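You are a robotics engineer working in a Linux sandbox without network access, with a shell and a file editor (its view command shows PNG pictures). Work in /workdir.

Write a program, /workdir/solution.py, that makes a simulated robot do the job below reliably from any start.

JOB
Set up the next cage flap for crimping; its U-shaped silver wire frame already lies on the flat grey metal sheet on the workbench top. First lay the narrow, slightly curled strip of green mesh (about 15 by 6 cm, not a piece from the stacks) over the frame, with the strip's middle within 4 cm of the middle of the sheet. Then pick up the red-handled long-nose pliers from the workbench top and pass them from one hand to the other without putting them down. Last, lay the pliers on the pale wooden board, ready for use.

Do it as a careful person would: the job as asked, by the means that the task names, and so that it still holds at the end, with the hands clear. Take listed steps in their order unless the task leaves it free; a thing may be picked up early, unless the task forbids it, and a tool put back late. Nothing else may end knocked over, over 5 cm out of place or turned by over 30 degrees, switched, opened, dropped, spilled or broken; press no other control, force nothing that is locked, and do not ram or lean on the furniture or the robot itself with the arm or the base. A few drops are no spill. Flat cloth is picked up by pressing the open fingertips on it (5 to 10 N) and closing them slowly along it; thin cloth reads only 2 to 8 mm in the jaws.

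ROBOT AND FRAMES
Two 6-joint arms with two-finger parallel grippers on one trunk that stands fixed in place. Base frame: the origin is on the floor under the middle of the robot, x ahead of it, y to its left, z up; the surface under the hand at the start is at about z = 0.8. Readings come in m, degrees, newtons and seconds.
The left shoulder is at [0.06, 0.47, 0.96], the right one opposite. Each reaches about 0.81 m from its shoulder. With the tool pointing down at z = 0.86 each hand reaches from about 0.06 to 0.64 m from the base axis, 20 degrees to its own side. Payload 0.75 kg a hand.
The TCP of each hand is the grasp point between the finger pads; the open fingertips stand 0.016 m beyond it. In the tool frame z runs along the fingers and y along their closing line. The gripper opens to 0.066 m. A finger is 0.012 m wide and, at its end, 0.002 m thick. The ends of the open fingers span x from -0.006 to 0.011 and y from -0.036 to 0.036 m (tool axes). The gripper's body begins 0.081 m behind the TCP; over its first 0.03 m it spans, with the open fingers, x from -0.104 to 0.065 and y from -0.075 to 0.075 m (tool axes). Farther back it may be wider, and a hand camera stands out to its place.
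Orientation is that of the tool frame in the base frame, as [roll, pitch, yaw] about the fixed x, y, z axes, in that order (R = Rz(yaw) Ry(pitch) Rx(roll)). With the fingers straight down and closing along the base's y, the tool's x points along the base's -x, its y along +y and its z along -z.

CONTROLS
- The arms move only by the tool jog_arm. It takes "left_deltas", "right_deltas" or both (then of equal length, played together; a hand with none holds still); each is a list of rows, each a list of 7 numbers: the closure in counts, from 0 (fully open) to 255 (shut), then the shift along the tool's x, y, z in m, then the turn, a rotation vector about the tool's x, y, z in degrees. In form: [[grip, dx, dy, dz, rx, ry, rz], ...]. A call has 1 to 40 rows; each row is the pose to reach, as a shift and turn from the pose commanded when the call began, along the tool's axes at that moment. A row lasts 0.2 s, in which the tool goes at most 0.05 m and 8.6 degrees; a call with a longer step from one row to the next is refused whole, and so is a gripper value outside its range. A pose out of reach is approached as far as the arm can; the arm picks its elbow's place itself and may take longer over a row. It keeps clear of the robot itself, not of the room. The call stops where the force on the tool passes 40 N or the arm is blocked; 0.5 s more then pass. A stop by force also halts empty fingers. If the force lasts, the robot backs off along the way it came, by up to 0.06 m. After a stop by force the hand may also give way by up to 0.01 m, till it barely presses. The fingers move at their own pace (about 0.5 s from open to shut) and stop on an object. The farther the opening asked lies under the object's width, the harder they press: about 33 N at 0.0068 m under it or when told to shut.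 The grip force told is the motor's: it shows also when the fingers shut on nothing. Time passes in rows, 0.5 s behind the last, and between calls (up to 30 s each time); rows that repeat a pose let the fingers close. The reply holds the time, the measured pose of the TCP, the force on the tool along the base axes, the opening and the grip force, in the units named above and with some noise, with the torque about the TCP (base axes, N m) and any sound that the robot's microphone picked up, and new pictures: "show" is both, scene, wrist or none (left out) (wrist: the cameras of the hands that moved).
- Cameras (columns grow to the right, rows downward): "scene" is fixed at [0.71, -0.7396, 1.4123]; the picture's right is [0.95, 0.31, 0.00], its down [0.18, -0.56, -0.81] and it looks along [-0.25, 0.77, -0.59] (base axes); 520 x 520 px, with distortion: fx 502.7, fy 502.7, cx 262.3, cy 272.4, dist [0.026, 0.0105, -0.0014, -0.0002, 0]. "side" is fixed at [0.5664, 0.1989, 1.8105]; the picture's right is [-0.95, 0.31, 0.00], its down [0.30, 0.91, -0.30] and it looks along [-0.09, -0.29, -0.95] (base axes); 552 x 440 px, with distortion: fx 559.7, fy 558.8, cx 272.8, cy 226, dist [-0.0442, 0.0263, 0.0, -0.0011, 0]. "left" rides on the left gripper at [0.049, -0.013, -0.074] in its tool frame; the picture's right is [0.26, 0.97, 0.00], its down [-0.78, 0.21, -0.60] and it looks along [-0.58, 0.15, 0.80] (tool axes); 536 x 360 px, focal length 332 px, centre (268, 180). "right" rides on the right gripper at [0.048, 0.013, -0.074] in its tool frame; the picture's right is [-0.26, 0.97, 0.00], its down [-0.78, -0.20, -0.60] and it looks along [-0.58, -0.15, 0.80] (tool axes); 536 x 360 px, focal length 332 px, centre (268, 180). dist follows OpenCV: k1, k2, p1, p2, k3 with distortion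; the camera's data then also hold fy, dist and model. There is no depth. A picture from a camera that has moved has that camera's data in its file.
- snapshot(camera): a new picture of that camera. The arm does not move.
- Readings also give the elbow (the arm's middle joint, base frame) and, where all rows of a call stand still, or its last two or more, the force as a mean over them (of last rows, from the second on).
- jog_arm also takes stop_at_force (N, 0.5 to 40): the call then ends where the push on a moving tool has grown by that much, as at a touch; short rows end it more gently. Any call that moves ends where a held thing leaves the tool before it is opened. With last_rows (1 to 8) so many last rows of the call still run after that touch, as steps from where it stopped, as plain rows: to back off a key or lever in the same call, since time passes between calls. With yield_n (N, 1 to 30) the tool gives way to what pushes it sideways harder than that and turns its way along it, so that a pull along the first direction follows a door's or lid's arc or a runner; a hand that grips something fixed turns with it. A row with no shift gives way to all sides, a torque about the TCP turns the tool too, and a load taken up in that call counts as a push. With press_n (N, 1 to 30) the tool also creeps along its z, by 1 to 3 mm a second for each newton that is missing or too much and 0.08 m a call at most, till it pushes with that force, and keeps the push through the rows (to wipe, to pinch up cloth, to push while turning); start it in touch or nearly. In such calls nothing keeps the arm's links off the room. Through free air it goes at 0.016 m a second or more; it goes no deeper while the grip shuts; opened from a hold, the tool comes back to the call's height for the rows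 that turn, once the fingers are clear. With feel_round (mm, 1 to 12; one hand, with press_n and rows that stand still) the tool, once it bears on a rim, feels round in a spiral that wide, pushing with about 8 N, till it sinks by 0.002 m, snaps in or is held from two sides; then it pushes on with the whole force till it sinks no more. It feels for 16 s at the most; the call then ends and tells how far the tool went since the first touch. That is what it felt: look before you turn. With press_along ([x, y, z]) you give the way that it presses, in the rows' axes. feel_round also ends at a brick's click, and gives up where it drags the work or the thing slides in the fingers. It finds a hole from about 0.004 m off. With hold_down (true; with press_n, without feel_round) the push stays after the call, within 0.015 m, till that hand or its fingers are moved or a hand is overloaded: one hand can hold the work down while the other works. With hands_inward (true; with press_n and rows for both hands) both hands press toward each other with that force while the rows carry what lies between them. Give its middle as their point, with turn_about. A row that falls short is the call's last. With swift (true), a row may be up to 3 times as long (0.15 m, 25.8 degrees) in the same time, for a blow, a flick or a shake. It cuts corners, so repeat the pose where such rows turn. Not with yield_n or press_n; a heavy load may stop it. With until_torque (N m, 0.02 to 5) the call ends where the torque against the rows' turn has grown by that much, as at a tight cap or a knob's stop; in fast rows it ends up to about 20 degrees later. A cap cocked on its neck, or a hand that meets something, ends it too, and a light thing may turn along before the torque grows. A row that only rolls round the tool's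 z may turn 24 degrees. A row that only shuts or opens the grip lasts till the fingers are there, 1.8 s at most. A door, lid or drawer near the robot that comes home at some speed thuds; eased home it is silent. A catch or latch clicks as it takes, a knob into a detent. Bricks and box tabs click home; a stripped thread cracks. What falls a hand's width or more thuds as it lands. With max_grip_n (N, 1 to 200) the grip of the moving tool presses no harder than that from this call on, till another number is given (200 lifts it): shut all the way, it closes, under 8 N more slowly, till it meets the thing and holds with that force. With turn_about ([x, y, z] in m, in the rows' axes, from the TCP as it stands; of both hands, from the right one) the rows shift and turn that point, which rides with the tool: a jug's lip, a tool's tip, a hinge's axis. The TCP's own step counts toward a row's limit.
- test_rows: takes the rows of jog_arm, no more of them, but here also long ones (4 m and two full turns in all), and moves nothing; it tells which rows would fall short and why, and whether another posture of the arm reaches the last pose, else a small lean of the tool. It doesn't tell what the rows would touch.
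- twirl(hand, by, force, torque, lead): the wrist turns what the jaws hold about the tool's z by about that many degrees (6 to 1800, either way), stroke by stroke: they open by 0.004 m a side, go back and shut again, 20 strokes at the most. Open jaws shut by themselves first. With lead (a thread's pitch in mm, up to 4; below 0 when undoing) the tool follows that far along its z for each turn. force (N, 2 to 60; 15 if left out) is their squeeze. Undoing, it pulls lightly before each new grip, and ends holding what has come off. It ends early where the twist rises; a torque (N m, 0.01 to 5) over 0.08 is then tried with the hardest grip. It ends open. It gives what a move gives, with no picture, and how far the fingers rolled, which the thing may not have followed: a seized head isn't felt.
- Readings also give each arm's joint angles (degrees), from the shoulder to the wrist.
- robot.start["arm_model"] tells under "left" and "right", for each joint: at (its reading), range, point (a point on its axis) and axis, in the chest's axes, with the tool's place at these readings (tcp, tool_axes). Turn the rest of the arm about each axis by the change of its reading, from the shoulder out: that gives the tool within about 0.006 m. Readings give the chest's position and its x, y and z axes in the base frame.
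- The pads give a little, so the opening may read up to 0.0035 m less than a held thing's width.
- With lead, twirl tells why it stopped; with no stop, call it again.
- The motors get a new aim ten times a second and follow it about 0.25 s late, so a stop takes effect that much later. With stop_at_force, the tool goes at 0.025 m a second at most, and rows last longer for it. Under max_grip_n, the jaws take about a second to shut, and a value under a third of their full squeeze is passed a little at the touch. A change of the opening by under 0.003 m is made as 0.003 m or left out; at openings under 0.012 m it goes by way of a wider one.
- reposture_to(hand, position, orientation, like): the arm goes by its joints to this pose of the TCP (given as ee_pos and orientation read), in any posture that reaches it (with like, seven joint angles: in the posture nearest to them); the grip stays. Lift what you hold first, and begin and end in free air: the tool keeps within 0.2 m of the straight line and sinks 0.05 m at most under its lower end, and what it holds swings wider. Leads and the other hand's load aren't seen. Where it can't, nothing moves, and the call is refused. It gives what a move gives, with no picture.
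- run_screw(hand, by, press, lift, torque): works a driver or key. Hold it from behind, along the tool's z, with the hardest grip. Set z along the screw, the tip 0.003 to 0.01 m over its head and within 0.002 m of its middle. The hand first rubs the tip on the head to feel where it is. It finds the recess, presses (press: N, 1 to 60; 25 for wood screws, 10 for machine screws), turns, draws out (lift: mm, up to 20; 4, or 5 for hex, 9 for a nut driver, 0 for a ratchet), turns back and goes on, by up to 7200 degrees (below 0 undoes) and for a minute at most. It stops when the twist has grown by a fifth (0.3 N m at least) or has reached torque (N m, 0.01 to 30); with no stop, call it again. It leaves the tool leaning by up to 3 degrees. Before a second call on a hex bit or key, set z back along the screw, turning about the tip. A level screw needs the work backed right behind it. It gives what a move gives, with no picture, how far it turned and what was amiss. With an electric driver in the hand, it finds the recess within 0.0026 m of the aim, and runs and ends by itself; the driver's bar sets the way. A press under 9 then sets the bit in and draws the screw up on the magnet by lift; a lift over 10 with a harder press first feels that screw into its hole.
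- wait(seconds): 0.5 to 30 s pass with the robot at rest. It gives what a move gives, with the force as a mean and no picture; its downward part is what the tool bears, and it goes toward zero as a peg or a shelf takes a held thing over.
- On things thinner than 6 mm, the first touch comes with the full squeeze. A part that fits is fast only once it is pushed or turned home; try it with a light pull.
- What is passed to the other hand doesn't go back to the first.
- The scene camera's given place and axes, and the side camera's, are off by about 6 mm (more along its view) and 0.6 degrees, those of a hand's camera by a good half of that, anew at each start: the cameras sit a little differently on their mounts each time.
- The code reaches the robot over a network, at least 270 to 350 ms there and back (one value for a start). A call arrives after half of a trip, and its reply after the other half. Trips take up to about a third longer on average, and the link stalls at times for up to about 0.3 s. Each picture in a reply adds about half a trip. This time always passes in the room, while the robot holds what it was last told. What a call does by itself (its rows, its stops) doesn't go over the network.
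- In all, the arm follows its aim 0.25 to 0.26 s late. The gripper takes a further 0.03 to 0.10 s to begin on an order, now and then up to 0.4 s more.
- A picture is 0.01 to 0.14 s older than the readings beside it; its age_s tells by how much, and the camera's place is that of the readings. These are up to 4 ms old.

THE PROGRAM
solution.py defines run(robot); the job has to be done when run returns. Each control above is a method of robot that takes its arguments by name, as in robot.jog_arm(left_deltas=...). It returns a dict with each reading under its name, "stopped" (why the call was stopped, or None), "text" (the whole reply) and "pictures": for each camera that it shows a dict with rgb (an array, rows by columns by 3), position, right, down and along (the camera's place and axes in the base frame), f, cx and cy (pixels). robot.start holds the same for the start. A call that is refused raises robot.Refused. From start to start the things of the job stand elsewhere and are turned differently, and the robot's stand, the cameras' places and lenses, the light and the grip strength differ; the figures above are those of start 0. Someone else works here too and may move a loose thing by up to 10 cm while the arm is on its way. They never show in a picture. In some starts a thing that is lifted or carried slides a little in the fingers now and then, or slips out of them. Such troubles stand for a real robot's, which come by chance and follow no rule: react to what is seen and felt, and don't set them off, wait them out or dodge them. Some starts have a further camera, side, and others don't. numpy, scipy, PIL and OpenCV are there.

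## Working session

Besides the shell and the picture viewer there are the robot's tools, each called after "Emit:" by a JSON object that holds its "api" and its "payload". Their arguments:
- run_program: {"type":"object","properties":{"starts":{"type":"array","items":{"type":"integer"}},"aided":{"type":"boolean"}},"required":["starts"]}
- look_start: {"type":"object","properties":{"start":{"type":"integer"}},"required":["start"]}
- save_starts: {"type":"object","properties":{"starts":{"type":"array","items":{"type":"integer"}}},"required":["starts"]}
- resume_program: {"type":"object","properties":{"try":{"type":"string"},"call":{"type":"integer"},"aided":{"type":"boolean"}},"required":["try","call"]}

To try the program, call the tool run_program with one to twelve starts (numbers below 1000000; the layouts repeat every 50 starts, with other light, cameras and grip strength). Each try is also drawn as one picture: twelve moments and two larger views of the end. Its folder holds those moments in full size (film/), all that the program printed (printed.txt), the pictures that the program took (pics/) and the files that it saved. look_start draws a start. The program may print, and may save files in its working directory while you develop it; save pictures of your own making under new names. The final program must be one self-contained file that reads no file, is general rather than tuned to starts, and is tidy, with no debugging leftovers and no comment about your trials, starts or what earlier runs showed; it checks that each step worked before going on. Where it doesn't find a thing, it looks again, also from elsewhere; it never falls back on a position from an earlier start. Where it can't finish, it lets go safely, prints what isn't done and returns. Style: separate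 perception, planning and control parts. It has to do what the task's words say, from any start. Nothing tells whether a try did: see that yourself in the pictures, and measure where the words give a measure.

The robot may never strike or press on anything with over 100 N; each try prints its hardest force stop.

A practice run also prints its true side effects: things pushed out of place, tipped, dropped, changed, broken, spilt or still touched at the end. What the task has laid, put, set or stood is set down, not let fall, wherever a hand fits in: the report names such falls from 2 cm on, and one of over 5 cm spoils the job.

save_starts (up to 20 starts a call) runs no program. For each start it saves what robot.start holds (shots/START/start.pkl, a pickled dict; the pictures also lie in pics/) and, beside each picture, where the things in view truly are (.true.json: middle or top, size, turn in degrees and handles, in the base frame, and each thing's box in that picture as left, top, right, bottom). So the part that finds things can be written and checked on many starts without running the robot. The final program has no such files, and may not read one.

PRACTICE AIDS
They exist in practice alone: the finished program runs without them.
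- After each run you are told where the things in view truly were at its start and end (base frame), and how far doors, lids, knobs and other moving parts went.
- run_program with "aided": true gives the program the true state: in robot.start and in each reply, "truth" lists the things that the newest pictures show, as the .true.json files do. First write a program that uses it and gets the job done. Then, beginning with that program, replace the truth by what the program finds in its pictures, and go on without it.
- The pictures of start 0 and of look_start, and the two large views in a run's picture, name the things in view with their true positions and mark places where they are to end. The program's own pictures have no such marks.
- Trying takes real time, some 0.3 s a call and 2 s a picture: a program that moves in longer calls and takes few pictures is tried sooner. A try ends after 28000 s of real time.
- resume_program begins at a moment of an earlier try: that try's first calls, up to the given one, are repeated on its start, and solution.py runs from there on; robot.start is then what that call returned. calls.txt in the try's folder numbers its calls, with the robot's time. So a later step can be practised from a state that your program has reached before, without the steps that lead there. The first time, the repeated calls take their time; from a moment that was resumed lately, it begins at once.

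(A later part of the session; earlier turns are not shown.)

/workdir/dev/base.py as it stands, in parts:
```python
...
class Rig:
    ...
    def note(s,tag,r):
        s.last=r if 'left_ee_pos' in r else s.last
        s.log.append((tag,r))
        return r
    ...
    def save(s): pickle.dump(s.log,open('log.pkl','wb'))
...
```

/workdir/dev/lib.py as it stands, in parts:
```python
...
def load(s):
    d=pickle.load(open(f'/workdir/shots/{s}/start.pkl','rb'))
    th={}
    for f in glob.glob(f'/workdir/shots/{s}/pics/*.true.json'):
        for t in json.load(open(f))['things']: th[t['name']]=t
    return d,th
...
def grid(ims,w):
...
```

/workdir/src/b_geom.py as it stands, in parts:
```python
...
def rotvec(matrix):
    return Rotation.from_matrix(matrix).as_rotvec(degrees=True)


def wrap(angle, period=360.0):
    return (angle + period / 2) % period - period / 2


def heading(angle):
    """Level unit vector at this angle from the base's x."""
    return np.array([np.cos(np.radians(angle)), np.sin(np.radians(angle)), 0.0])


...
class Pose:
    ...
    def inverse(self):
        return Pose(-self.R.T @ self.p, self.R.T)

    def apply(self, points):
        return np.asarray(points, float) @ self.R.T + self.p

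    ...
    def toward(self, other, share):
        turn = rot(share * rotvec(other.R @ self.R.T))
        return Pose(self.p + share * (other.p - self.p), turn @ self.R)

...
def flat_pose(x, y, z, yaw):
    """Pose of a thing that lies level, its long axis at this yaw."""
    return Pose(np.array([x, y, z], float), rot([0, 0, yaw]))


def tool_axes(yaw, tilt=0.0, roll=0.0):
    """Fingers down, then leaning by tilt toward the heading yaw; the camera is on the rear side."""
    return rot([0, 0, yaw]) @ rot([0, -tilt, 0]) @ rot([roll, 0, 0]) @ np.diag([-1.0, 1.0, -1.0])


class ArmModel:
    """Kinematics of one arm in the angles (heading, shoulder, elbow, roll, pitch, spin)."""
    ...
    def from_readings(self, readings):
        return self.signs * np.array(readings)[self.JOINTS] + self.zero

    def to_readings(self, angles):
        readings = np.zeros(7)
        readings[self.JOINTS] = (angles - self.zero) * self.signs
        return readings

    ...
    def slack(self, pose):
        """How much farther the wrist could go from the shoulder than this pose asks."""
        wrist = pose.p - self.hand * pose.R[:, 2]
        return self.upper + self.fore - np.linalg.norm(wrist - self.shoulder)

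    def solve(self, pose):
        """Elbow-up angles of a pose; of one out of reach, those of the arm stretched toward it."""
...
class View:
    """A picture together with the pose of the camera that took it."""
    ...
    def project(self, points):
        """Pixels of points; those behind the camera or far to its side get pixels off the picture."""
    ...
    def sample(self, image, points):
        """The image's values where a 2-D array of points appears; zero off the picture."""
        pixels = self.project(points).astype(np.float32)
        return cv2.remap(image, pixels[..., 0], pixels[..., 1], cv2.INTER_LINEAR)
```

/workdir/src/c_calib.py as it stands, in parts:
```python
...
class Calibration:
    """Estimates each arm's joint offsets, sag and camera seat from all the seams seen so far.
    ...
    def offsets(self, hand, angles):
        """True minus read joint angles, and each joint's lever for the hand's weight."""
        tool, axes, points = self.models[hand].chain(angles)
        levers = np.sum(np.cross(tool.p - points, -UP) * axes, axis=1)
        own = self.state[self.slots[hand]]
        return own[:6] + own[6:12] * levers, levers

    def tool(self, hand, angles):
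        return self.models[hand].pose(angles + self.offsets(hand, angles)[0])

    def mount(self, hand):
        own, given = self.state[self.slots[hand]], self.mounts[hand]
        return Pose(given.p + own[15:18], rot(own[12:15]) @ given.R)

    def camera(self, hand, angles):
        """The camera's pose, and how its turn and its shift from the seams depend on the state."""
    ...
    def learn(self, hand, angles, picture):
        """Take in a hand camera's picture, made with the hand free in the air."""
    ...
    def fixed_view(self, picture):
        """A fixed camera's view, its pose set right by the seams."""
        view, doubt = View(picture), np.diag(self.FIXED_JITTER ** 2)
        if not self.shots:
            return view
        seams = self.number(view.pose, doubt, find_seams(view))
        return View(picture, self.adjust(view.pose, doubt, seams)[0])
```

View /workdir/m1.png

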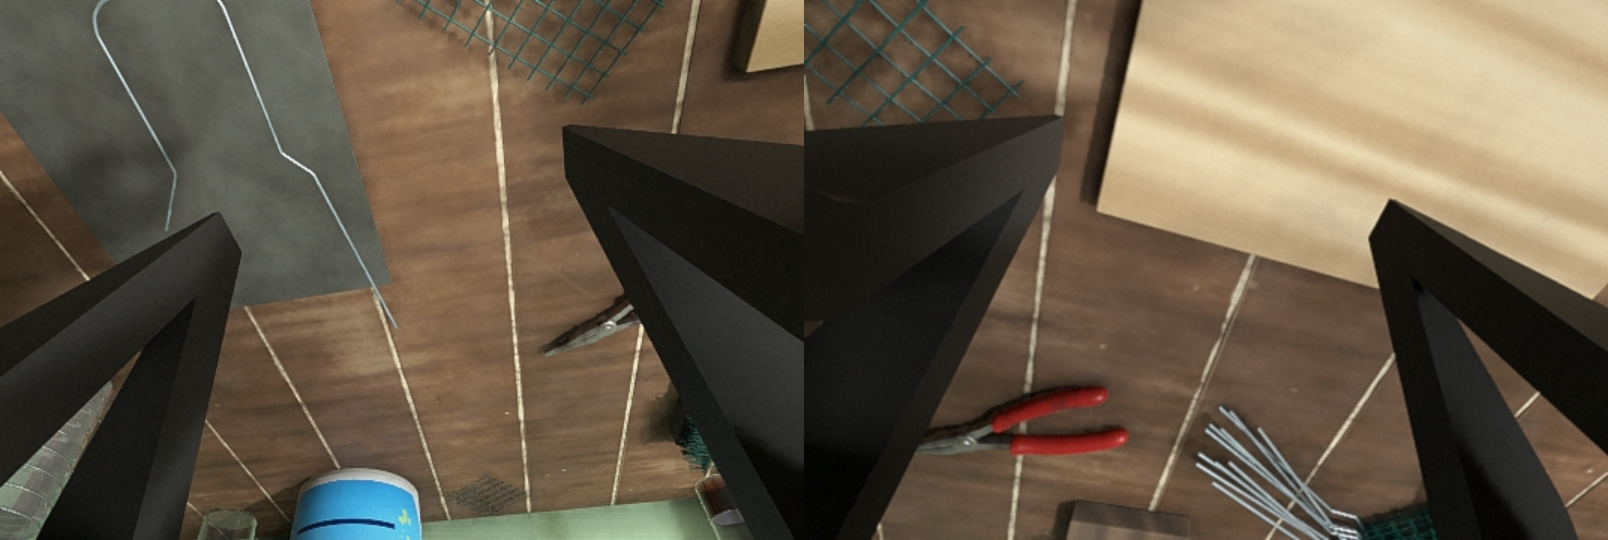

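```bash
cd /workdir; cat > dev/an7.py <<'E'
import pickle,sys,time
exec(''.join(open(f'src/{f}.py').read() for f in('a_head','b_geom','c_calib')))
np.set_printoptions(suppress=True,linewidth=200,precision=1)
log=pickle.load(open('runs/005_start3/log.pkl','rb'))
st=log[0][1];M={h:ArmModel(st,h) for h in HANDS};C=Calibration(st,M);C.state=pickle.load(open('/tmp/state.pkl','rb'))
def bp(h,uv,y):
    m=C.mount(h);d=m.R@np.r_[(np.array(uv)/1.5-0.17-[268,180])/332.4,1];return (m.p+d*(y-m.p[1])/d[1])*1e3
for h,y,pts in(('right',.033,[(564,125),(566,177),(750,540),(803,146)]),('right',-.033,[(219,212),(241,252),(180,540),(0,335)]),('left',-.033,[(258,115),(256,172),(60,540),(0,130)]),('left',.033,[(588,200),(565,238),(628,540),(803,330)])):
    print(h,y,*[bp(h,p,y) for p in pts])
import sys; sys.path.insert(0,'dev'); import lib
F=np.array([[-.009,0,.017],[.009,0,.017],[-.009,.005,.017],[.009,.005,.017],[-.032,0,-.05],[.026,0,-.05],[-.03,.035,-.05],[.026,.035,-.05]])
ims=[]
for h,k in(('right',2),('left',21)):
    p=log[k][1]['pictures'][h];v=View(p,C.mount(h));o=v.rgb.copy()
    for sg in(1,-1):
        q=v.project((F+[0,.033,0])*[1,sg,1]);cv2.polylines(o,[cv2.convexHull(np.round(q).astype(np.int32))],True,(0,255,0))
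    ims.append(o)
lib.save('m1.png',np.hstack(ims))
E
python3 dev/an7.py
```

```text
right 0.033 [ 9.4 33.  12.6] [-1.3 33.  13.9] [ -7.2  33.  -48.4] [ 29.8  33.  -43.9]
right -0.033 [  7.7 -33.   15. ] [ -2.1 -33.   15. ] [-14.2 -33.  -37.5] [ 22.8 -33.  -34.5]
left -0.033 [  8.3 -33.   15.6] [ -5.3 -33.   19.1] [ -5.5 -33.  -54.4] [ 31.5 -33.  -50.7]
left 0.033 [ 8.8 33.  13.2] [-1.1 33.  14. ] [-14.8  33.  -42.4] [ 22.4  33.  -38.4]
```

View /workdir/m1.png

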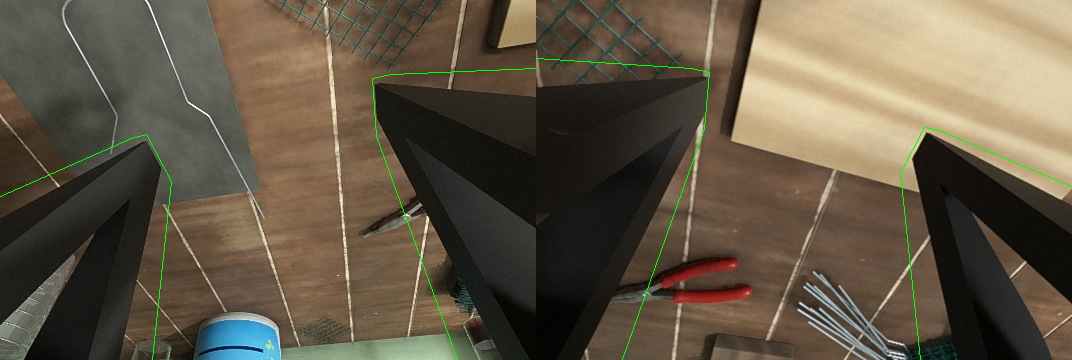

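```bash
cd /workdir; cat > src/f_rig.py <<'E'


# ======================================================================================
# Control: moving the arms and using the cameras
# ======================================================================================

class Trouble(Exception):
    """A step did not work out; the message tells what was seen or felt."""


class Arm:
    """Moves one hand to true poses, making up for its joint offsets and its friction.

    A joint trails its aim by a lag that depends on the way it last turned. The lags start from
    typical values and are measured anew whenever the hand settles in free air.
    """

    TYPICAL_LAG = np.array([[0.12, 0.25, 0.70, 0.5, -0.60, 0.25], [-0.12, -1.8, -0.20, -0.5, -1.15, -0.20]])
    DEAD_BAND = np.array([0.06, 0.08, 0.12, 0.25, 0.2, 0.3])

    def __init__(self, rig, hand):
        self.rig, self.hand = rig, hand
        self.model = rig.calibration.models[hand]
        self.closure = 0
        self.lose_track()

    @property
    def angles(self):
        return self.model.from_readings(self.rig.reply[f"{self.hand}_joint angles"])

    @property
    def pose(self):
        return self.rig.calibration.tool(self.hand, self.angles)

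    @property
    def width(self):
        return self.rig.reply[f"{self.hand}_width"]

    def angles_for(self, pose):
        true = self.model.solve(pose)
        return true - self.rig.calibration.offsets(self.hand, true)[0]

    def lose_track(self):
        """After a stop the robot's commanded pose is not known; take it to be where the arm is."""
        self.aim, self.rising = self.angles, np.ones(6, bool)
        self.lag, self.in_step = self.TYPICAL_LAG.copy(), False

    def get_in_step(self):
        """Give the robot an absolute pose, so that its commanded pose is known again."""
        aim = self.angles
        pose = self.model.pose(aim)
        try:
            self.rig.call("reposture_to", hand=self.hand, position=pose.p.tolist(),
                          orientation=Rotation.from_matrix(pose.R).as_euler("xyz", degrees=True).tolist(),
                          like=self.model.to_readings(aim).tolist())
            self.aim = aim
        except self.rig.robot.Refused:
            pass
        self.in_step = True

    def send(self, aims, **options):
        """Command these joint aims, as rows of tool poses."""
        poses, last = [], self.aim
        for aim in aims:
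            before, after = self.model.pose(last), self.model.pose(aim)
            parts = int(max(np.linalg.norm(after.p - before.p) / 0.04,
                            np.linalg.norm(rotvec(after.R @ before.R.T)) / 7.0)) + 1
            poses += [last + (aim - last) * k / parts for k in range(1, parts + 1)]
            last = aim
        for first in range(0, len(poses), 40):
            origin = self.model.pose(self.aim).inverse()
            steps = [origin @ self.model.pose(aim) for aim in poses[first:first + 40]]
            rows = [[self.closure, *step.p.tolist(), *rotvec(step.R).tolist()] for step in steps]
            reply = self.rig.call("jog_arm", **{f"{self.hand}_deltas": rows}, **options)
            self.aim = poses[first:first + 40][-1]
            if reply["stopped"]:
                self.lose_track()
                raise Trouble(f"the {self.hand} hand was stopped: {reply['stopped']}")

    def follow(self, path):
        """Take the joints through these read angles."""
        at, aim, aims = self.angles, self.aim, []
        for angles in path:
            moves = np.abs(angles - at) > self.DEAD_BAND
            self.rising = np.where(moves, angles > at, self.rising)
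            at = np.where(moves, angles, at)
            aim = np.where(moves, angles + np.where(self.rising, *self.lag), aim)
            aim[2] = max(aim[2], 3.0)
            aims.append(aim)
        self.send(aims)

    def swing(self, pose, pace=1.0):
        """Go to a pose through free air, all joints turning evenly."""
        if not self.in_step:
            self.get_in_step()
        start, goal = self.angles, self.angles_for(pose)
        steps = int(max(np.linalg.norm(pose.p - self.pose.p) / 0.03, np.abs(goal - start).max() / 6.0) / pace) + 2
        shares = np.linspace(0, 1, steps + 1)[1:]
        self.follow([start + (goal - start) * (share + share ** 2 * (3 - 2 * share)) / 2 for share in shares])

    def line(self, pose, step=0.015):
        """Go to a pose in a straight line, by this much a row."""
        start = self.pose
        steps = int(max(np.linalg.norm(pose.p - start.p) / step,
                        np.linalg.norm(rotvec(pose.R @ start.R.T)) / (300 * step))) + 1
        self.follow([self.angles_for(start.toward(pose, k / steps)) for k in range(1, steps + 1)])

    def note_lag(self):
        way, joints = np.where(self.rising, 0, 1), np.arange(6)
        typical = self.TYPICAL_LAG[way, joints]
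        self.lag[way, joints] = np.clip(self.aim - self.angles, typical - 1.5, typical + 1.5)

    def settle(self, pose, tolerance=0.0015, tries=4):
        """Correct the hand, which is near this pose and free in the air, until it is there."""
        for _ in range(tries):
            self.note_lag()
            here = self.pose
            if np.linalg.norm(here.p - pose.p) < tolerance and np.linalg.norm(rotvec(here.R @ pose.R.T)) < 1.2:
                return
            self.follow([self.angles_for(pose)])

    def open_to(self, width, rows=1):
        self.closure = int(round(255 * (1 - np.clip(width / FULL_OPENING, 0, 1))))
        self.send([self.aim] * rows)

    def squeeze(self, force):
        """Shut the fingers with this force; tells how wide the thing between them is."""
        self.closure = 255
        self.send([self.aim] * 4, max_grip_n=force)
        return self.width

    def look(self, free=True):
        """The hand camera's view; with the hand free in the air it also improves the calibration."""
        picture = self.rig.robot.snapshot(camera=self.hand)["pictures"][self.hand]
        return self.view_of(picture, free)

    def view_of(self, picture, free=True):
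        if free:
            self.rig.calibration.learn(self.hand, self.angles, picture)
        return HandView(picture, self.rig.calibration, self.hand, self.angles, self.width)


class Rig:
    """The robot with its newest readings, its calibration and its two arms."""

    def __init__(self, robot):
        self.robot, self.reply = robot, robot.start
        self.calibration = Calibration(robot.start, {hand: ArmModel(robot.start, hand) for hand in HANDS})
        self.arms = {hand: Arm(self, hand) for hand in HANDS}
        self.fixed_poses = {}

    def call(self, control, **arguments):
        self.reply = getattr(self.robot, control)(**arguments)
        return self.reply

    def fixed_views(self):
        """New views from the cameras that stand in the room."""
        views = []
        for name in self.robot.start["pictures"]:
            if name not in HANDS:
                picture = self.robot.snapshot(camera=name)["pictures"][name]
                if name not in self.fixed_poses:
                    self.fixed_poses[name] = self.calibration.fixed_view(picture).pose
                views.append(View(picture, self.fixed_poses[name]))
        return views
E
cat > src/d_see.py <<'E'


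FULL_OPENING = 0.066
FINGER = np.array([[x, y, 0.017] for x in (-0.004, 0.010) for y in (0.0, 0.004)]
                  + [[x, y, -0.05] for x in (-0.018, 0.027) for y in (0.0, 0.035)])


class HandView(View):
    """A hand camera's view, placed by the calibration as it stands."""

    def __init__(self, picture, calibration, hand, angles, opening):
        super().__init__(picture, calibration.camera(hand, angles)[0])
        self.tool, self.opening = calibration.tool(hand, angles), opening
E
cat > dev/log.py <<'E'


# ---- development logging ----
import pickle
np.set_printoptions(suppress=True,linewidth=200,precision=1)
class Logged:
    def __init__(s,robot):
        s._r=robot; s.start=robot.start; s.Refused=robot.Refused; s.log=[('start',{},robot.start)]
    def __getattr__(s,name):
        def f(**kw):
            r=getattr(s._r,name)(**kw); s.log.append((name,kw,r))
            odd=[l for l in r['text'].split('\n') if l!='taken' and not l.startswith(('left_','right_','time_s','chest','left joints allow','right joints allow'))]
            if odd: print('   !',len(s.log)-1,name,odd)
            return r
        return f
    def save(s): pickle.dump(s.log,open('log.pkl','wb'))
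def err(arm,pose,tag=''):
    h=arm.pose; print(f'{tag:10s}',arm.hand[0],'err',(h.p-pose.p)*1e3,rotvec(h.R@pose.R.T),'F',arm.rig.reply[arm.hand+'_ft_force'],'w',arm.width)
def truth(r,name): return [t for t in r['truth'] if t['name']==name][0]
STRIP_NAME='curled fifteen by six centimetre mesh panel'
def true_pliers(r):
    t=truth(r,'long-nose pliers'); P=flat_pose(*t['centre'],t['yaw']); return flat_pose(*P.apply([0.024,0.0097,0]),t['yaw'])
E
cat > dev/e4.py <<'E'
def run(robot):
    robot=Logged(robot); rig=Rig(robot)
    try:
        L,R=rig.arms['left'],rig.arms['right']
        for a in(L,R): a.view_of(robot.start['pictures'][a.hand])
        def go(a,x,y,z,yaw,tilt=0):
            P=Pose(np.array([x,y,z]),tool_axes(yaw,tilt)); a.swing(P); 
            err(a,P,'swing'); return a.look()
        go(R,0.27,-0.25,1.08,0,-10)
        go(L,0.30,0.30,1.05,-90,-5); go(L,0.40,0.10,1.0,60); go(L,0.52,0.15,0.98,-40,25); go(L,0.22,0.18,1.08,0,-10);go(L,0.22,0.40,1.08,0,0)
        rig.fixed_views()
        go(R,0.24,-0.03,1.0,0,-10); go(R,0.37,-0.15,1.0,90,-10); go(R,0.38,-0.1,1.0,-70); go(R,0.54,-0.14,0.98,35,25)
        t=truth(robot.start,STRIP_NAME); yaw=45+wrap(t['yaw']-45,180);c=np.array(t['centre'])
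        for z,back in((0.95,0.06),(0.88,0.03),(0.85,0)):
            tilt=0
            while R.model.slack(Pose(np.r_[c[:2],0.86],tool_axes(yaw,tilt)))<0.02: tilt+=5
            P=Pose(np.r_[c[:2],z]-back*heading(yaw),tool_axes(yaw,tilt))
            R.swing(P); err(R,P,'swing'); R.settle(P); err(R,P,'settled'); R.look()
        print(R.lag)
    finally:
        robot.save()
E
cat > dev/mk.sh <<'E'
#!/bin/bash
# usage: mk.sh experiment.py  (parts a..f + log + experiment)
cd /workdir; cat src/[a-f]_*.py dev/log.py $1 > solution.py; python3 -m py_compile solution.py
E
chmod +x dev/mk.sh; dev/mk.sh dev/e4.py
```

```text
(no output)
```

Emit:
{"api": "run_program", "payload": {"starts": [2], "aided": true}}

```text
start 2: the program ran to its end; ended at 73 s after 38 calls; force stops 0; side effects: none; picture: runs/006_start2/film.png
truly, at the start (base frame, m): curled fifteen by six centimetre mesh panel middle [0.332, 0.017, 0.807], turned 56.0 degrees; zinc sheet middle [0.41, -0.18, 0.801], turned -90.0 degrees; long-nose pliers middle [0.63, 0.026, 0.807], turned 68.0 degrees; cage base board middle [0.347, 0.276, 0.807], turned 82.0 degrees; wire frame middle [0.451, -0.159, 0.803], turned -90.0 degrees; long-nose pliers handle middle [0.6, 0.016, 0.807], turned to 0.0 degrees (shut 0.0, open 30.0); bottle cap middle [0.589, -0.381, 0.995], turned -70.0 degrees; finished mesh flap middle [0.598, 0.344, 0.822], turned 138.0 degrees; finished mesh flap middle [0.597, 0.352, 0.829], turned 138.0 degrees; finished mesh flap middle [0.601, 0.346, 0.825], turned 137.0 degrees; finished mesh flap middle [0.602, 0.354, 0.836], turned 139.0 degrees; finished mesh flap middle [0.597, 0.356, 0.832], turned 134.0 degrees; finished mesh flap middle [0.594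, 0.343, 0.812], turned 136.0 degrees; finished mesh flap middle [0.59, 0.349, 0.815], turned 135.0 degrees; finished mesh flap middle [0.592, 0.345, 0.808], turned 137.0 degrees; finished mesh flap middle [0.591, 0.361, 0.819], turned 131.0 degrees
truly, at the end (base frame, m): curled fifteen by six centimetre mesh panel middle [0.332, 0.017, 0.807], turned 56.0 degrees; zinc sheet middle [0.41, -0.18, 0.801], turned -90.0 degrees; long-nose pliers middle [0.63, 0.026, 0.807], turned 68.0 degrees; cage base board middle [0.347, 0.276, 0.807], turned 82.0 degrees; wire frame middle [0.451, -0.159, 0.803], turned -90.0 degrees; long-nose pliers handle middle [0.6, 0.016, 0.807], turned to 0.0 degrees (shut 0.0, open 30.0); spike stand middle [0.726, 0.183, 0.867], turned -90.0 degrees; mesh square middle [0.741, 0.183, 0.848], turned -90.0 degrees; mesh square middle [0.742, 0.183, 0.844], turned -90.0 degrees; mesh square middle [0.742, 0.183, 0.842], turned -90.0 degrees; mesh square middle [0.742, 0.183, 0.838], turned -91.0 degrees; mesh square middle [0.742, 0.183, 0.846], turned -90.0 degrees; mesh square middle [0.742, 0.183, 0.825], turned -90.0 degrees; mesh square middle [0.742, 0.183, 0.826], turned -90.0 degrees; mesh square middle [0.743, 0.182, 0.836], turned -91.0 degrees; mesh square middle [0.742, 0.183, 0.821], turned -91.0 degrees
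truly, parts that move: long-nose pliers handle turns from 0 (shut) to 30 (open) degrees: 0 at the start, 0 to 0 on the way, 0 at the end; row of wire ends turns from 0 (shut) to 100 (open) degrees: -0 at the start, -0 to -0 on the way, -0 at the end
swing      r err [-0.3  1.3 -3.2] [ 0.6 -0.3 -0.2] F [9.2, 9.8, 4.1] w 0.066
swing      l err [ 1.1 -0.4 -1.9] [-0.1 -0.4 -0.1] F [11.7, -10.7, 3.7] w 0.066
swing      l err [-0.1 -1.3 -7.6] [ 0.2  0.5 -0.2] F [-15.6, 19.2, -8.6] w 0.066
swing      l err [ -0.6  -2.3 -10.9] [ 0.1  0.6 -0.1] F [18.3, -12.7, 3.0] w 0.066
swing      l err [-0.1 -2.2 -2.3] [-0.3  0.3 -0.2] F [10.2, -14.3, 5.5] w 0.066
swing      l err [ 0.5  0.9 -0.3] [-0.3 -1.1 -0.1] F [8.9, -3.8, 9.7] w 0.066
swing      r err [ 0.   0.7 -8.1] [ 0.   0.2 -0.4] F [-6.9, -17.0, -4.6] w 0.066
swing      r err [-0.2 -1.1 -8.4] [-0.6  0.2 -0.1] F [13.0, 16.9, 3.2] w 0.066
swing      r err [ 0.2  2.4 -7.6] [ 0.4  0.2 -0. ] F [-6.3, -8.7, -1.8] w 0.066
swing      r err [ -0.4   0.5 -10.2] [-0.1  0.5 -0.1] F [1.9, 2.2, 6.3] w 0.066
swing      r err [ 1.3 -1.5 -8.4] [-0.3 -0.1 -0.2] F [10.5, 17.7, -0.6] w 0.066
settled    r err [ 1.2 -1.1 -3.4] [-0.6  0.2 -0.3] F [-2.6, -5.0, 1.8] w 0.066
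swing      r err [-1.3 -0.8 -6.5] [-0.8  0.2 -0.1] F [-9.0, -17.0, 0.0] w 0.066
settled    r err [ 0.7 -0.9  0.2] [-0.  -0.2 -0.3] F [1.8, 3.8, 2.9] w 0.066
swing      r err [-1.4 -3.6 -2.3] [-0.8  0.2  0.2] F [-11.0, -20.9, -0.1] w 0.066
settled    r err [ 0.9  0.4 -0.6] [-0.1 -0.2  0.2] F [-6.4, -9.8, 2.7] w 0.066
[[ 0.1 -0.5 -0.5 -0.   0.3  0. ]
 [-0.1 -2.8 -0.7 -0.  -0.3 -0.1]]
```

```bash
cd /workdir; cat > dev/an8.py <<'E'
import pickle,sys,time
exec(''.join(open(f'src/{f}.py').read() for f in('a_head','b_geom')))
np.set_printoptions(suppress=True,linewidth=200,precision=2)
log=pickle.load(open(sys.argv[1]+'/log.pkl','rb'));h=sys.argv[2]
st=log[0][2];m=ArmModel(st,h);q0=m.from_readings(st[h+'_joint angles']);cmd=m.pose(q0)
for n,kw,r in log[1:]:
    if n=='reposture_to' and kw['hand']==h:
        cmd=Pose(np.array(kw['position']),Rotation.from_euler('xyz',kw['orientation'],degrees=True).as_matrix())
    elif n=='jog_arm' and h+'_deltas' in kw:
        w=kw[h+'_deltas'][-1];cmd=cmd@Pose(np.array(w[1:4]),rot(w[4:]))
    else: continue
    q=m.from_readings(r[h+'_joint angles']);print(n[:3],'moved',q-q0,'lag',m.solve(cmd)-q,r['time_s']);q0=q
E
python3 dev/an8.py runs/006_start2 right
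```

```text
rep moved [ 0.   0.1  0.2  0.1 -0.1  0. ] lag [ 0.  -0.1 -0.2 -0.1  0.1 -0. ] 1.3
jog moved [-10.4 -27.5  27.9   4.    5.5 -10.4] lag [-0.16 -1.51 -0.2   0.25  0.61 -0.26] 3.7
jog moved [ 22.1  33.6 -29.8   2.3  -6.3  21.8] lag [ 0.16  0.07 -1.46  0.17  0.29  0.17] 35.2
jog moved [ -14.7   -4.1    6.7  -15.8    1.4 -105. ] lag [-0.13 -2.18 -0.39 -0.31  0.09 -0.39] 40.6
jog moved [  0.2   4.1  -7.3   7.   -5.  160.1] lag [ 0.05 -0.19 -1.06  0.01  0.23  0.2 ] 48.9
jog moved [ -14.4    2.8    3.2    0.   -30.4 -119.4] lag [-0.15 -0.3  -0.23  0.01 -0.1  -0.36] 54.9
jog moved [26.5  0.2  1.7 -0.6 22.8  5.7] lag [ 0.24 -2.09 -0.4  -0.16  0.57  0.15] 58.6
jog moved [ 0.3  0.  -0.5  0.4  1.6  0.1] lag [ 0.05 -2.4  -0.8   0.36  0.14  0.05] 59.8
jog moved [-0.2 -0.1 -0.6  0.4 -1.2  0. ] lag [-0.1  -2.61 -0.81 -0.04 -0.38  0.05] 60.9
jog moved [-0.1 -0.4 -0.2 -0.4  0.5  0. ] lag [-0.   -2.41 -0.61 -0.3   0.41  0.05] 62.0
jog moved [ 0.   0.7  0.  -0.3  0.6  0. ] lag [ 0.17 -0.26 -0.21 -0.    0.08  0.05] 63.0
jog moved [ 0.   9.9 -3.1  0.  -6.6 -0.2] lag [-0.16 -0.5  -0.54 -0.   -0.55 -0.38] 65.4
jog moved [-0.1 -0.2 -0.1  0.  -0.3  0. ] lag [-0.21 -2.96 -0.44 -0.   -0.25 -0.38] 66.5
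jog moved [ 0.  -0.7  0.   0.  -0.1  0. ] lag [-0.21 -2.81 -0.23 -0.   -0.15 -0.38] 67.6
jog moved [-0.1  0.   0.4  0.   0.1  0. ] lag [-0.11 -0.35 -0.46 -0.    0.54 -0.38] 68.7
jog moved [ -0.2   9.2 -10.6   0.    2.3  -0.7] lag [-0.13 -0.22 -1.13 -0.    0.29 -0.06] 70.9
jog moved [ 0.   0.4 -1.1  0.  -0.1  0. ] lag [-0.13 -0.5  -0.73 -0.   -0.3  -0.06] 72.0
```

```bash
cd /workdir; python3 - <<'E'
import re
s=open('src/f_rig.py').read()
s=s.replace('''    TYPICAL_LAG = np.array([[0.12, 0.25, 0.70, 0.5, -0.60, 0.25], [-0.12, -1.8, -0.20, -0.5, -1.15, -0.20]])
''','''    TYPICAL_LAG = np.array([[0.13, 0.0, 0.3, 0.3, 0.0, 0.2], [-0.13, -2.0, -0.4, -0.3, -0.5, -0.2]])
    LAG_GAP = np.array([[0.2, 1.5, 0.4, 0.3, 0.3, 0.3], [0.35, 2.6, 1.0, 1.1, 0.65, 0.55]])
''')
s=s.replace('''        way, joints = np.where(self.rising, 0, 1), np.arange(6)
        typical = self.TYPICAL_LAG[way, joints]
        self.lag[way, joints] = np.clip(self.aim - self.angles, typical - 1.5, typical + 1.5)
''','''        typical = np.where(self.rising, *self.TYPICAL_LAG)
        lag = np.clip(self.aim - self.angles, typical - 2.5, typical + 2.5)
        gap = np.clip(np.where(self.rising, lag - self.lag[1], self.lag[0] - lag), *self.LAG_GAP)
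        self.lag = np.where(self.rising, [lag, lag - gap], [lag + gap, lag])
''')
s=s.replace('''/ 2 for share in shares])
''','''/ 2 for share in shares])
        self.note_lag()
''')
open('src/f_rig.py','w').write(s)
s=open('dev/e4.py').read()
s=s.replace("err(a,P,'swing'); return","return").replace("R.swing(P); err(R,P,'swing');","R.swing(P);")
open('dev/e4.py','w').write(s)
E
dev/mk.sh dev/e4.py
```

```text
(no output)
```

Emit:
{"api": "run_program", "payload": {"starts": [0,7,8,13,23,35], "aided": true}}

```text
start 0: the program ran to its end; ended at 73 s after 38 calls; force stops 0; side effects: none; picture: runs/007_start0/film.png
truly, at the start (base frame, m): curled fifteen by six centimetre mesh panel middle [0.48, -0.037, 0.807], turned 1.0 degrees; zinc sheet middle [0.46, -0.23, 0.801], turned -90.0 degrees; long-nose pliers middle [0.777, 0.01, 0.807], turned 156.0 degrees; cage base board middle [0.334, 0.16, 0.807], turned 84.0 degrees; wire frame middle [0.501, -0.209, 0.803], turned -90.0 degrees; bottle cap middle [0.639, -0.431, 0.995], turned -70.0 degrees
truly, at the end (base frame, m): curled fifteen by six centimetre mesh panel middle [0.48, -0.037, 0.807], turned 1.0 degrees; zinc sheet middle [0.46, -0.23, 0.801], turned -90.0 degrees; long-nose pliers middle [0.777, 0.01, 0.807], turned 156.0 degrees; cage base board middle [0.334, 0.16, 0.807], turned 84.0 degrees; wire frame middle [0.501, -0.209, 0.803], turned -90.0 degrees; long-nose pliers handle middle [0.786, -0.02, 0.807], turned to 0.0 degrees (shut 0.0, open 30.0); row of wire tips middle [0.79, 0.091, 0.834], turned to -0.0 degrees (shut 0.0, open 120.0); row of wire tips middle [0.792, 0.09, 0.847], turned to -0.0 degrees (shut 0.0, open 120.0); row of wire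 tips middle [0.791, 0.09, 0.837], turned to -0.0 degrees (shut 0.0, open 120.0); row of wire tips middle [0.791, 0.091, 0.843], turned to -0.0 degrees (shut 0.0, open 120.0); row of wire tips middle [0.792, 0.09, 0.836], turned to -0.0 degrees (shut 0.0, open 120.0); row of wire tips middle [0.791, 0.091, 0.841], turned to -0.0 degrees (shut 0.0, open 120.0); row of wire tips middle [0.792, 0.09, 0.845], turned to -0.0 degrees (shut 0.0, open 120.0); row of wire tips middle [0.792, 0.09, 0.83], turned to -0.0 degrees (shut 0.0, open 120.0); row of wire tips middle [0.792, 0.091, 0.832], turned to -0.0 degrees (shut 0.0, open 120.0); row of wire tips middle [0.791, 0.091, 0.82], turned to -0.0 degrees (shut 0.0, open 120.0)
truly, parts that move: long-nose pliers handle turns from 0 (shut) to 30 (open) degrees: 0 at the start, 0 to 0 on the way, 0 at the end; row of wire tips turns from 0 (shut) to 120 (open) degrees: -0 at the start, -0 to -0 on the way, -0 at the end; row of wire tips turns from 0 (shut) to 120 (open) degrees: -0 at the start, -0 to -0 on the way, -0 at the end; row of wire tips turns from 0 (shut) to 120 (open) degrees: -0 at the start, -0 to -0 on the way, -0 at the end; row of wire tips turns from 0 (shut) to 120 (open) degrees: -0 at the start, -0 to -0 on the way, -0 at the end; row of wire tips turns from 0 (shut) to 120 (open) degrees: -0 at the start, -0 to -0 on the way, -0 at the end; row of wire tips turns from 0 (shut) to 120 (open) degrees: -0 at the start, -0 to -0 on the way, -0 at the end; row of wire tips turns from 0 (shut) to 120 (open) degrees: -0 at the start, -0 to -0 on the way, -0 at the end
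settled    r err [-0.3 -0.4  1.3] [0.1 0.2 0.3] F [-10.5, -17.2, -3.1] w 0.066
settled    r err [ 0.3 -0.8 -2. ] [-0.1 -0.2 -0.3] F [17.1, 22.4, -1.3] w 0.066
settled    r err [0.2 0.  2.2] [ 0.  -0.1 -0. ] F [-13.7, -17.7, 0.8] w 0.066
[[ 0.1 -0.6  0.2 -0.   0.1  0.4]
 [-0.2 -3.  -0.6 -0.3 -0.2  0.1]]

start 7: the program ran to its end; ended at 63 s after 31 calls; force stops 0; side effects: none; picture: runs/007_start7/film.png
truly, at the start (base frame, m): curled fifteen by six centimetre mesh panel middle [0.337, 0.01, 0.806], turned 7.0 degrees; zinc sheet middle [0.46, -0.18, 0.801], turned -90.0 degrees; long-nose pliers middle [0.658, 0.063, 0.807], turned 99.0 degrees; cage base board middle [0.396, 0.228, 0.807], turned 78.0 degrees; wire frame middle [0.501, -0.159, 0.803], turned -90.0 degrees; long-nose pliers handle middle [0.638, 0.038, 0.807], turned to 0.0 degrees (shut 0.0, open 30.0); water bottle middle [0.639, -0.381, 0.899], turned -70.0 degrees
truly, at the end (base frame, m): curled fifteen by six centimetre mesh panel middle [0.337, 0.01, 0.806], turned 7.0 degrees; zinc sheet middle [0.46, -0.18, 0.801], turned -90.0 degrees; long-nose pliers middle [0.658, 0.063, 0.807], turned 99.0 degrees; cage base board middle [0.396, 0.228, 0.807], turned 78.0 degrees; wire frame middle [0.501, -0.159, 0.803], turned -90.0 degrees; long-nose pliers handle middle [0.638, 0.038, 0.807], turned to 0.0 degrees (shut 0.0, open 30.0)
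truly, parts that move: long-nose pliers handle turns from 0 (shut) to 30 (open) degrees: 0 at the start, 0 to 0 on the way, 0 at the end
settled    r err [-1.3  0.3  0.2] [-0.2  0.2 -0.3] F [0.0, -0.4, 3.5] w 0.0661
settled    r err [-0.4  0.6  0.9] [ 0.1  0.1 -0.1] F [1.6, 4.0, 5.2] w 0.0661
settled    r err [-0.9  0.9  0.6] [ 0.1  0.1 -0.1] F [-13.0, -20.5, 0.4] w 0.0661
[[ 0.1 -0.6  0.6  0.1 -0.1 -0. ]
 [-0.2 -2.8 -0.3 -0.3 -0.8 -0.5]]

start 8: the program ran to its end; ended at 67 s after 32 calls; force stops 0; side effects: none; picture: runs/007_start8/film.png
truly, at the start (base frame, m): curled fifteen by six centimetre mesh panel middle [0.292, -0.018, 0.807], turned 171.0 degrees; zinc sheet middle [0.41, -0.18, 0.801], turned -90.0 degrees; long-nose pliers middle [0.718, 0.076, 0.807], turned -177.0 degrees; cage base board middle [0.38, 0.2, 0.807], turned 0.0 degrees; wire frame middle [0.451, -0.159, 0.803], turned -90.0 degrees; bottle cap middle [0.589, -0.381, 0.995], turned -70.0 degrees; water bottle middle [0.589, -0.381, 0.899], turned -70.0 degrees; finished mesh flap middle [0.598, 0.344, 0.822], turned 138.0 degrees; finished mesh flap middle [0.597, 0.352, 0.829], turned 138.0 degrees; finished mesh flap middle [0.601, 0.346, 0.825], turned 137.0 degrees; finished mesh flap middle [0.602, 0.354, 0.836], turned 139.0 degrees; finished mesh flap middle [0.597, 0.356, 0.832], turned 134.0 degrees; finished mesh flap middle [0.594, 0.343, 0.812], turned 136.0 degrees; finished mesh flap middle [0.59, 0.349, 0.815], turned 135.0 degrees; finished mesh flap middle [0.592, 0.345, 0.808], turned 137.0 degrees; finished mesh flap middle [0.591, 0.361, 0.819], turned 131.0 degrees
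truly, at the end (base frame, m): curled fifteen by six centimetre mesh panel middle [0.292, -0.018, 0.807], turned 171.0 degrees; zinc sheet middle [0.41, -0.18, 0.801], turned -90.0 degrees; long-nose pliers middle [0.718, 0.076, 0.807], turned -177.0 degrees; cage base board middle [0.38, 0.2, 0.807], turned 0.0 degrees; wire frame middle [0.451, -0.159, 0.803], turned -90.0 degrees
truly, parts that move: row of wire ends turns from 0 (shut) to 100 (open) degrees: -0 at the start, -0 to -0 on the way, -0 at the end; long-nose pliers handle turns from 0 (shut) to 30 (open) degrees: 0 at the start, 0 to 0 on the way, 0 at the end
settled    r err [-0.2 -0.4  1.2] [-0.1 -0.3  0.2] F [6.8, 17.2, -1.2] w 0.0661
settled    r err [ 0.6  1.  -0.1] [ 0.3 -0.2  0.3] F [1.0, 2.4, 4.6] w 0.0661
settled    r err [0.9 0.9 0.3] [ 0.3  0.  -0.3] F [-5.8, -10.3, 3.1] w 0.0661
[[ 0.1 -0.2 -0.1  0.1  0.5  0.1]
 [-0.1 -2.3 -0.9 -0.2  0.2 -0.5]]

start 13: the program ran to its end; ended at 64 s after 35 calls; force stops 0; side effects: none; picture: runs/007_start13/film.png
truly, at the start (base frame, m): curled fifteen by six centimetre mesh panel middle [0.308, -0.078, 0.807], turned -164.0 degrees; zinc sheet middle [0.41, -0.28, 0.801], turned -90.0 degrees; long-nose pliers middle [0.712, -0.034, 0.807], turned -151.0 degrees; cage base board middle [0.38, 0.1, 0.807], turned 0.0 degrees; wire frame middle [0.451, -0.259, 0.803], turned -90.0 degrees; bottle cap middle [0.589, -0.481, 0.995], turned -70.0 degrees; water bottle middle [0.589, -0.481, 0.899], turned -70.0 degrees; mesh square middle [0.741, 0.083, 0.848], turned -90.0 degrees; mesh square middle [0.742, 0.083, 0.846], turned -90.0 degrees; mesh square middle [0.742, 0.083, 0.844], turned -90.0 degrees; spike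 stand middle [0.726, 0.083, 0.867], turned -90.0 degrees; mesh square middle [0.742, 0.083, 0.842], turned -90.0 degrees; finished mesh flap middle [0.598, 0.244, 0.822], turned 138.0 degrees; mesh square middle [0.743, 0.083, 0.84], turned -90.0 degrees; mesh square middle [0.742, 0.083, 0.838], turned -91.0 degrees; finished mesh flap middle [0.601, 0.246, 0.825], turned 137.0 degrees
truly, at the end (base frame, m): curled fifteen by six centimetre mesh panel middle [0.308, -0.078, 0.807], turned -164.0 degrees; zinc sheet middle [0.41, -0.28, 0.801], turned -90.0 degrees; long-nose pliers middle [0.712, -0.034, 0.807], turned -151.0 degrees; cage base board middle [0.38, 0.1, 0.807], turned 0.0 degrees; wire frame middle [0.451, -0.259, 0.803], turned -90.0 degrees; long-nose pliers handle middle [0.741, -0.045, 0.807], turned to 0.0 degrees (shut 0.0, open 30.0); spike stand middle [0.726, 0.083, 0.867], turned -90.0 degrees
truly, parts that move: row of wire tips turns from 0 (shut) to 120 (open) degrees: -0 at the start, -0 to -0 on the way, -0 at the end; long-nose pliers handle turns from 0 (shut) to 30 (open) degrees: 0 at the start, 0 to 0 on the way, 0 at the end
settled    r err [-0.5 -1.   0.4] [-0.4 -0.4 -0.3] F [0.6, 0.3, 4.3] w 0.066
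settled    r err [-0.4 -0.4 -0.7] [-0.2  0.2  0.2] F [0.7, 3.0, 5.7] w 0.066
settled    r err [-0.9 -0.8  0.3] [-0.2  0.  -0.3] F [5.2, 10.3, -5.2] w 0.066
[[ 0.  -0.3 -0.1  0.3  0.2  0.1]
 [-0.2 -2.6 -0.8  0.  -0.1 -0.2]]

start 23: the program ran to its end; ended at 70 s after 36 calls; force stops 0; side effects: none; picture: runs/007_start23/film.png
truly, at the start (base frame, m): curled fifteen by six centimetre mesh panel middle [0.26, -0.053, 0.807], turned 93.0 degrees; zinc sheet middle [0.41, -0.23, 0.801], turned -90.0 degrees; long-nose pliers middle [0.674, -0.052, 0.807], turned -172.0 degrees; cage base board middle [0.318, 0.159, 0.807], turned 86.0 degrees; wire frame middle [0.451, -0.209, 0.803], turned -90.0 degrees; bottle cap middle [0.589, -0.431, 0.995], turned -70.0 degrees; water bottle middle [0.589, -0.431, 0.899], turned -70.0 degrees
truly, at the end (base frame, m): curled fifteen by six centimetre mesh panel middle [0.26, -0.053, 0.807], turned 93.0 degrees; zinc sheet middle [0.41, -0.23, 0.801], turned -90.0 degrees; long-nose pliers middle [0.674, -0.052, 0.807], turned -172.0 degrees; cage base board middle [0.318, 0.159, 0.807], turned 86.0 degrees; wire frame middle [0.451, -0.209, 0.803], turned -90.0 degrees; long-nose pliers handle middle [0.697, -0.072, 0.807], turned to 0.0 degrees (shut 0.0, open 30.0)
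truly, parts that move: row of wire tips turns from 0 (shut) to 120 (open) degrees: -0 at the start, -0 to -0 on the way, -0 at the end; row of wire tips turns from 0 (shut) to 120 (open) degrees: -0 at the start, -0 to -0 on the way, -0 at the end; long-nose pliers handle turns from 0 (shut) to 30 (open) degrees: 0 at the start, 0 to 0 on the way, 0 at the end
settled    r err [0.6 1.1 0.7] [ 0.3 -0.1  0.3] F [1.6, 2.2, 6.6] w 0.0659
settled    r err [-0.5 -1.  -0.4] [-0.2  0.2 -0.3] F [-0.2, 0.9, -8.1] w 0.0659
settled    r err [0.5 1.3 0.5] [ 0.2 -0.   0.1] F [-5.9, -13.0, 1.5] w 0.0659
[[ 0.1 -0.2 -0.2  0.   0.3  0.2]
 [-0.1 -2.1 -0.9 -0.3 -0.  -0.3]]

start 35: the program ran to its end; ended at 65 s after 34 calls; force stops 0; side effects: none; picture: runs/007_start35/film.png
truly, at the start (base frame, m): curled fifteen by six centimetre mesh panel middle [0.493, 0.045, 0.807], turned 88.0 degrees; zinc sheet middle [0.41, -0.18, 0.801], turned -90.0 degrees; long-nose pliers middle [0.651, 0.071, 0.807], turned 172.0 degrees; cage base board middle [0.309, 0.236, 0.807], turned -120.0 degrees; wire frame middle [0.451, -0.159, 0.803], turned -90.0 degrees; long-nose pliers handle middle [0.669, 0.045, 0.807], turned to 0.0 degrees (shut 0.0, open 30.0); bottle cap middle [0.589, -0.381, 0.995], turned -70.0 degrees
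truly, at the end (base frame, m): curled fifteen by six centimetre mesh panel middle [0.493, 0.045, 0.807], turned 88.0 degrees; zinc sheet middle [0.41, -0.18, 0.801], turned -90.0 degrees; long-nose pliers middle [0.651, 0.071, 0.807], turned 172.0 degrees; cage base board middle [0.309, 0.236, 0.807], turned -120.0 degrees; long-nose pliers handle middle [0.669, 0.045, 0.807], turned to 0.0 degrees (shut 0.0, open 30.0); wire frame middle [0.451, -0.159, 0.803], turned -90.0 degrees; spike stand middle [0.726, 0.183, 0.867], turned -90.0 degrees; mesh square middle [0.741, 0.183, 0.848], turned -90.0 degrees; mesh square middle [0.742, 0.183, 0.844], turned -90.0 degrees; mesh square middle [0.742, 0.183, 0.842], turned -90.0 degrees; mesh square middle [0.742, 0.183, 0.838], turned -91.0 degrees; mesh square middle [0.742, 0.183, 0.846], turned -90.0 degrees; mesh square middle [0.743, 0.182, 0.836], turned -91.0 degrees; mesh square middle [0.742, 0.183, 0.826], turned -90.0 degrees; mesh square middle [0.742, 0.183, 0.825], turned -90.0 degrees; mesh square middle [0.743, 0.183, 0.84], turned -90.0 degrees
truly, parts that move: long-nose pliers handle turns from 0 (shut) to 30 (open) degrees: 0 at the start, 0 to 0 on the way, 0 at the end; row of wire ends turns from 0 (shut) to 100 (open) degrees: -0 at the start, -0 to -0 on the way, -0 at the end; row of wire tips turns from 0 (shut) to 120 (open) degrees: -0 at the start, -0 to -0 on the way, -0 at the end; row of wire tips turns from 0 (shut) to 120 (open) degrees: -0 at the start, -0 to -0 on the way, -0 at the end; row of wire ends turns from 0 (shut) to 100 (open) degrees: 0 at the start, 0 to 0 on the way, 0 at the end; row of wire tips turns from 0 (shut) to 120 (open) degrees: -0 at the start, -0 to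 -0 on the way, -0 at the end; row of wire ends turns from 0 (shut) to 100 (open) degrees: -0 at the start, -0 to -0 on the way, -0 at the end; row of wire tips turns from 0 (shut) to 120 (open) degrees: -0 at the start, -0 to -0 on the way, -0 at the end
settled    r err [-0.2  1.4 -0.1] [ 0.1 -0.4  0.5] F [-20.5, -14.1, -2.6] w 0.0661
settled    r err [-0.6 -1.2  0.2] [0.1 0.1 0. ] F [-15.9, -14.0, 1.8] w 0.0661
settled    r err [-0.7  0.5 -0.5] [0.1 0.1 0.2] F [0.2, 0.5, -7.1] w 0.0661
[[ 0.2 -0.5 -0.6  0.1  0.2  0.3]
 [-0.2 -3.1 -1.  -0.2 -0.3 -0. ]]
```

```bash
cd /workdir; cat > dev/off.py <<'E'
import pickle,sys,time,glob,json
sys.path.insert(0,'/workdir/dev'); import lib
exec(''.join(open(f).read() for f in sorted(glob.glob('/workdir/src/[a-e]_*.py'))))
np.set_printoptions(suppress=True,linewidth=200,precision=1)
def replay(run,upto=None):
    log=pickle.load(open(f'/workdir/runs/{run}/log.pkl','rb'));st=log[0][2]
    M={h:ArmModel(st,h) for h in HANDS};C=Calibration(st,M);last=st;sh=[]
    for i,(n,kw,r) in enumerate(log):
        if 'left_ee_pos' in r: last=r
        for c,p in r['pictures'].items():
            if c in HANDS:
                q=M[c].from_readings(last[c+'_joint angles'])
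                if upto is None or i<=upto: C.learn(c,q,p)
                sh.append((i,c,p,q,last[c+'_width']))
            else: sh.append((i,c,p,None,None))
    fx={}
    V=[]
    for i,c,p,q,w in sh:
        if c in HANDS: v=HandView(p,C,c,q,w)
        else:
            if c not in fx: fx[c]=C.fixed_view(p).pose
            v=View(p,fx[c])
        v.i,v.cam=i,c;V.append(v)
    s=int(run.split('start')[1])%50
    th=lib.load(s)[1] if s<40 else {}
    return log,C,V,th
STRIP_NAME='curled fifteen by six centimetre mesh panel'
def true_pliers(th):
    t=th['long-nose pliers']; P=flat_pose(*t['centre'],t['yaw']); return flat_pose(*P.apply([0.024,0.0097,0]),t['yaw'])
E
python3 - <<'E'
exec(open('/workdir/dev/off.py').read())
log,C,V,th=replay('007_start7')
ims=[cv2.resize(v.rgb,None,fx=0.7,fy=0.7,interpolation=cv2.INTER_AREA) for v in V if v.cam in HANDS][2:]
lib.save('/workdir/m1.png',lib.grid(ims[:12],4))
ims=[]
for run in('007_start8','007_start13','007_start23'):
    log,C,V,th=replay(run);t=th[STRIP_NAME];P=flat_pose(*t['centre'][:2],0.8,t['yaw'])
    U,W=np.meshgrid(np.arange(-.085,.085,.00025),np.arange(.04,-.04,-.00025))
    X=P.apply(np.stack([U,W,0.0133-0.0127*(U/0.073)**2],-1))
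    for v in V[-3:-1]:
        o=v.sample(v.rgb,X)
        for u in(-.073,0,.073): o[:,int((u+.085)/.00025)]=255
        for w in(-.0305,0,.0305): o[int((.04-w)/.00025)]=255
        ims.append(o)
lib.save('/workdir/m2.png',lib.grid(ims,2))
E
```

```text
(no output)
```

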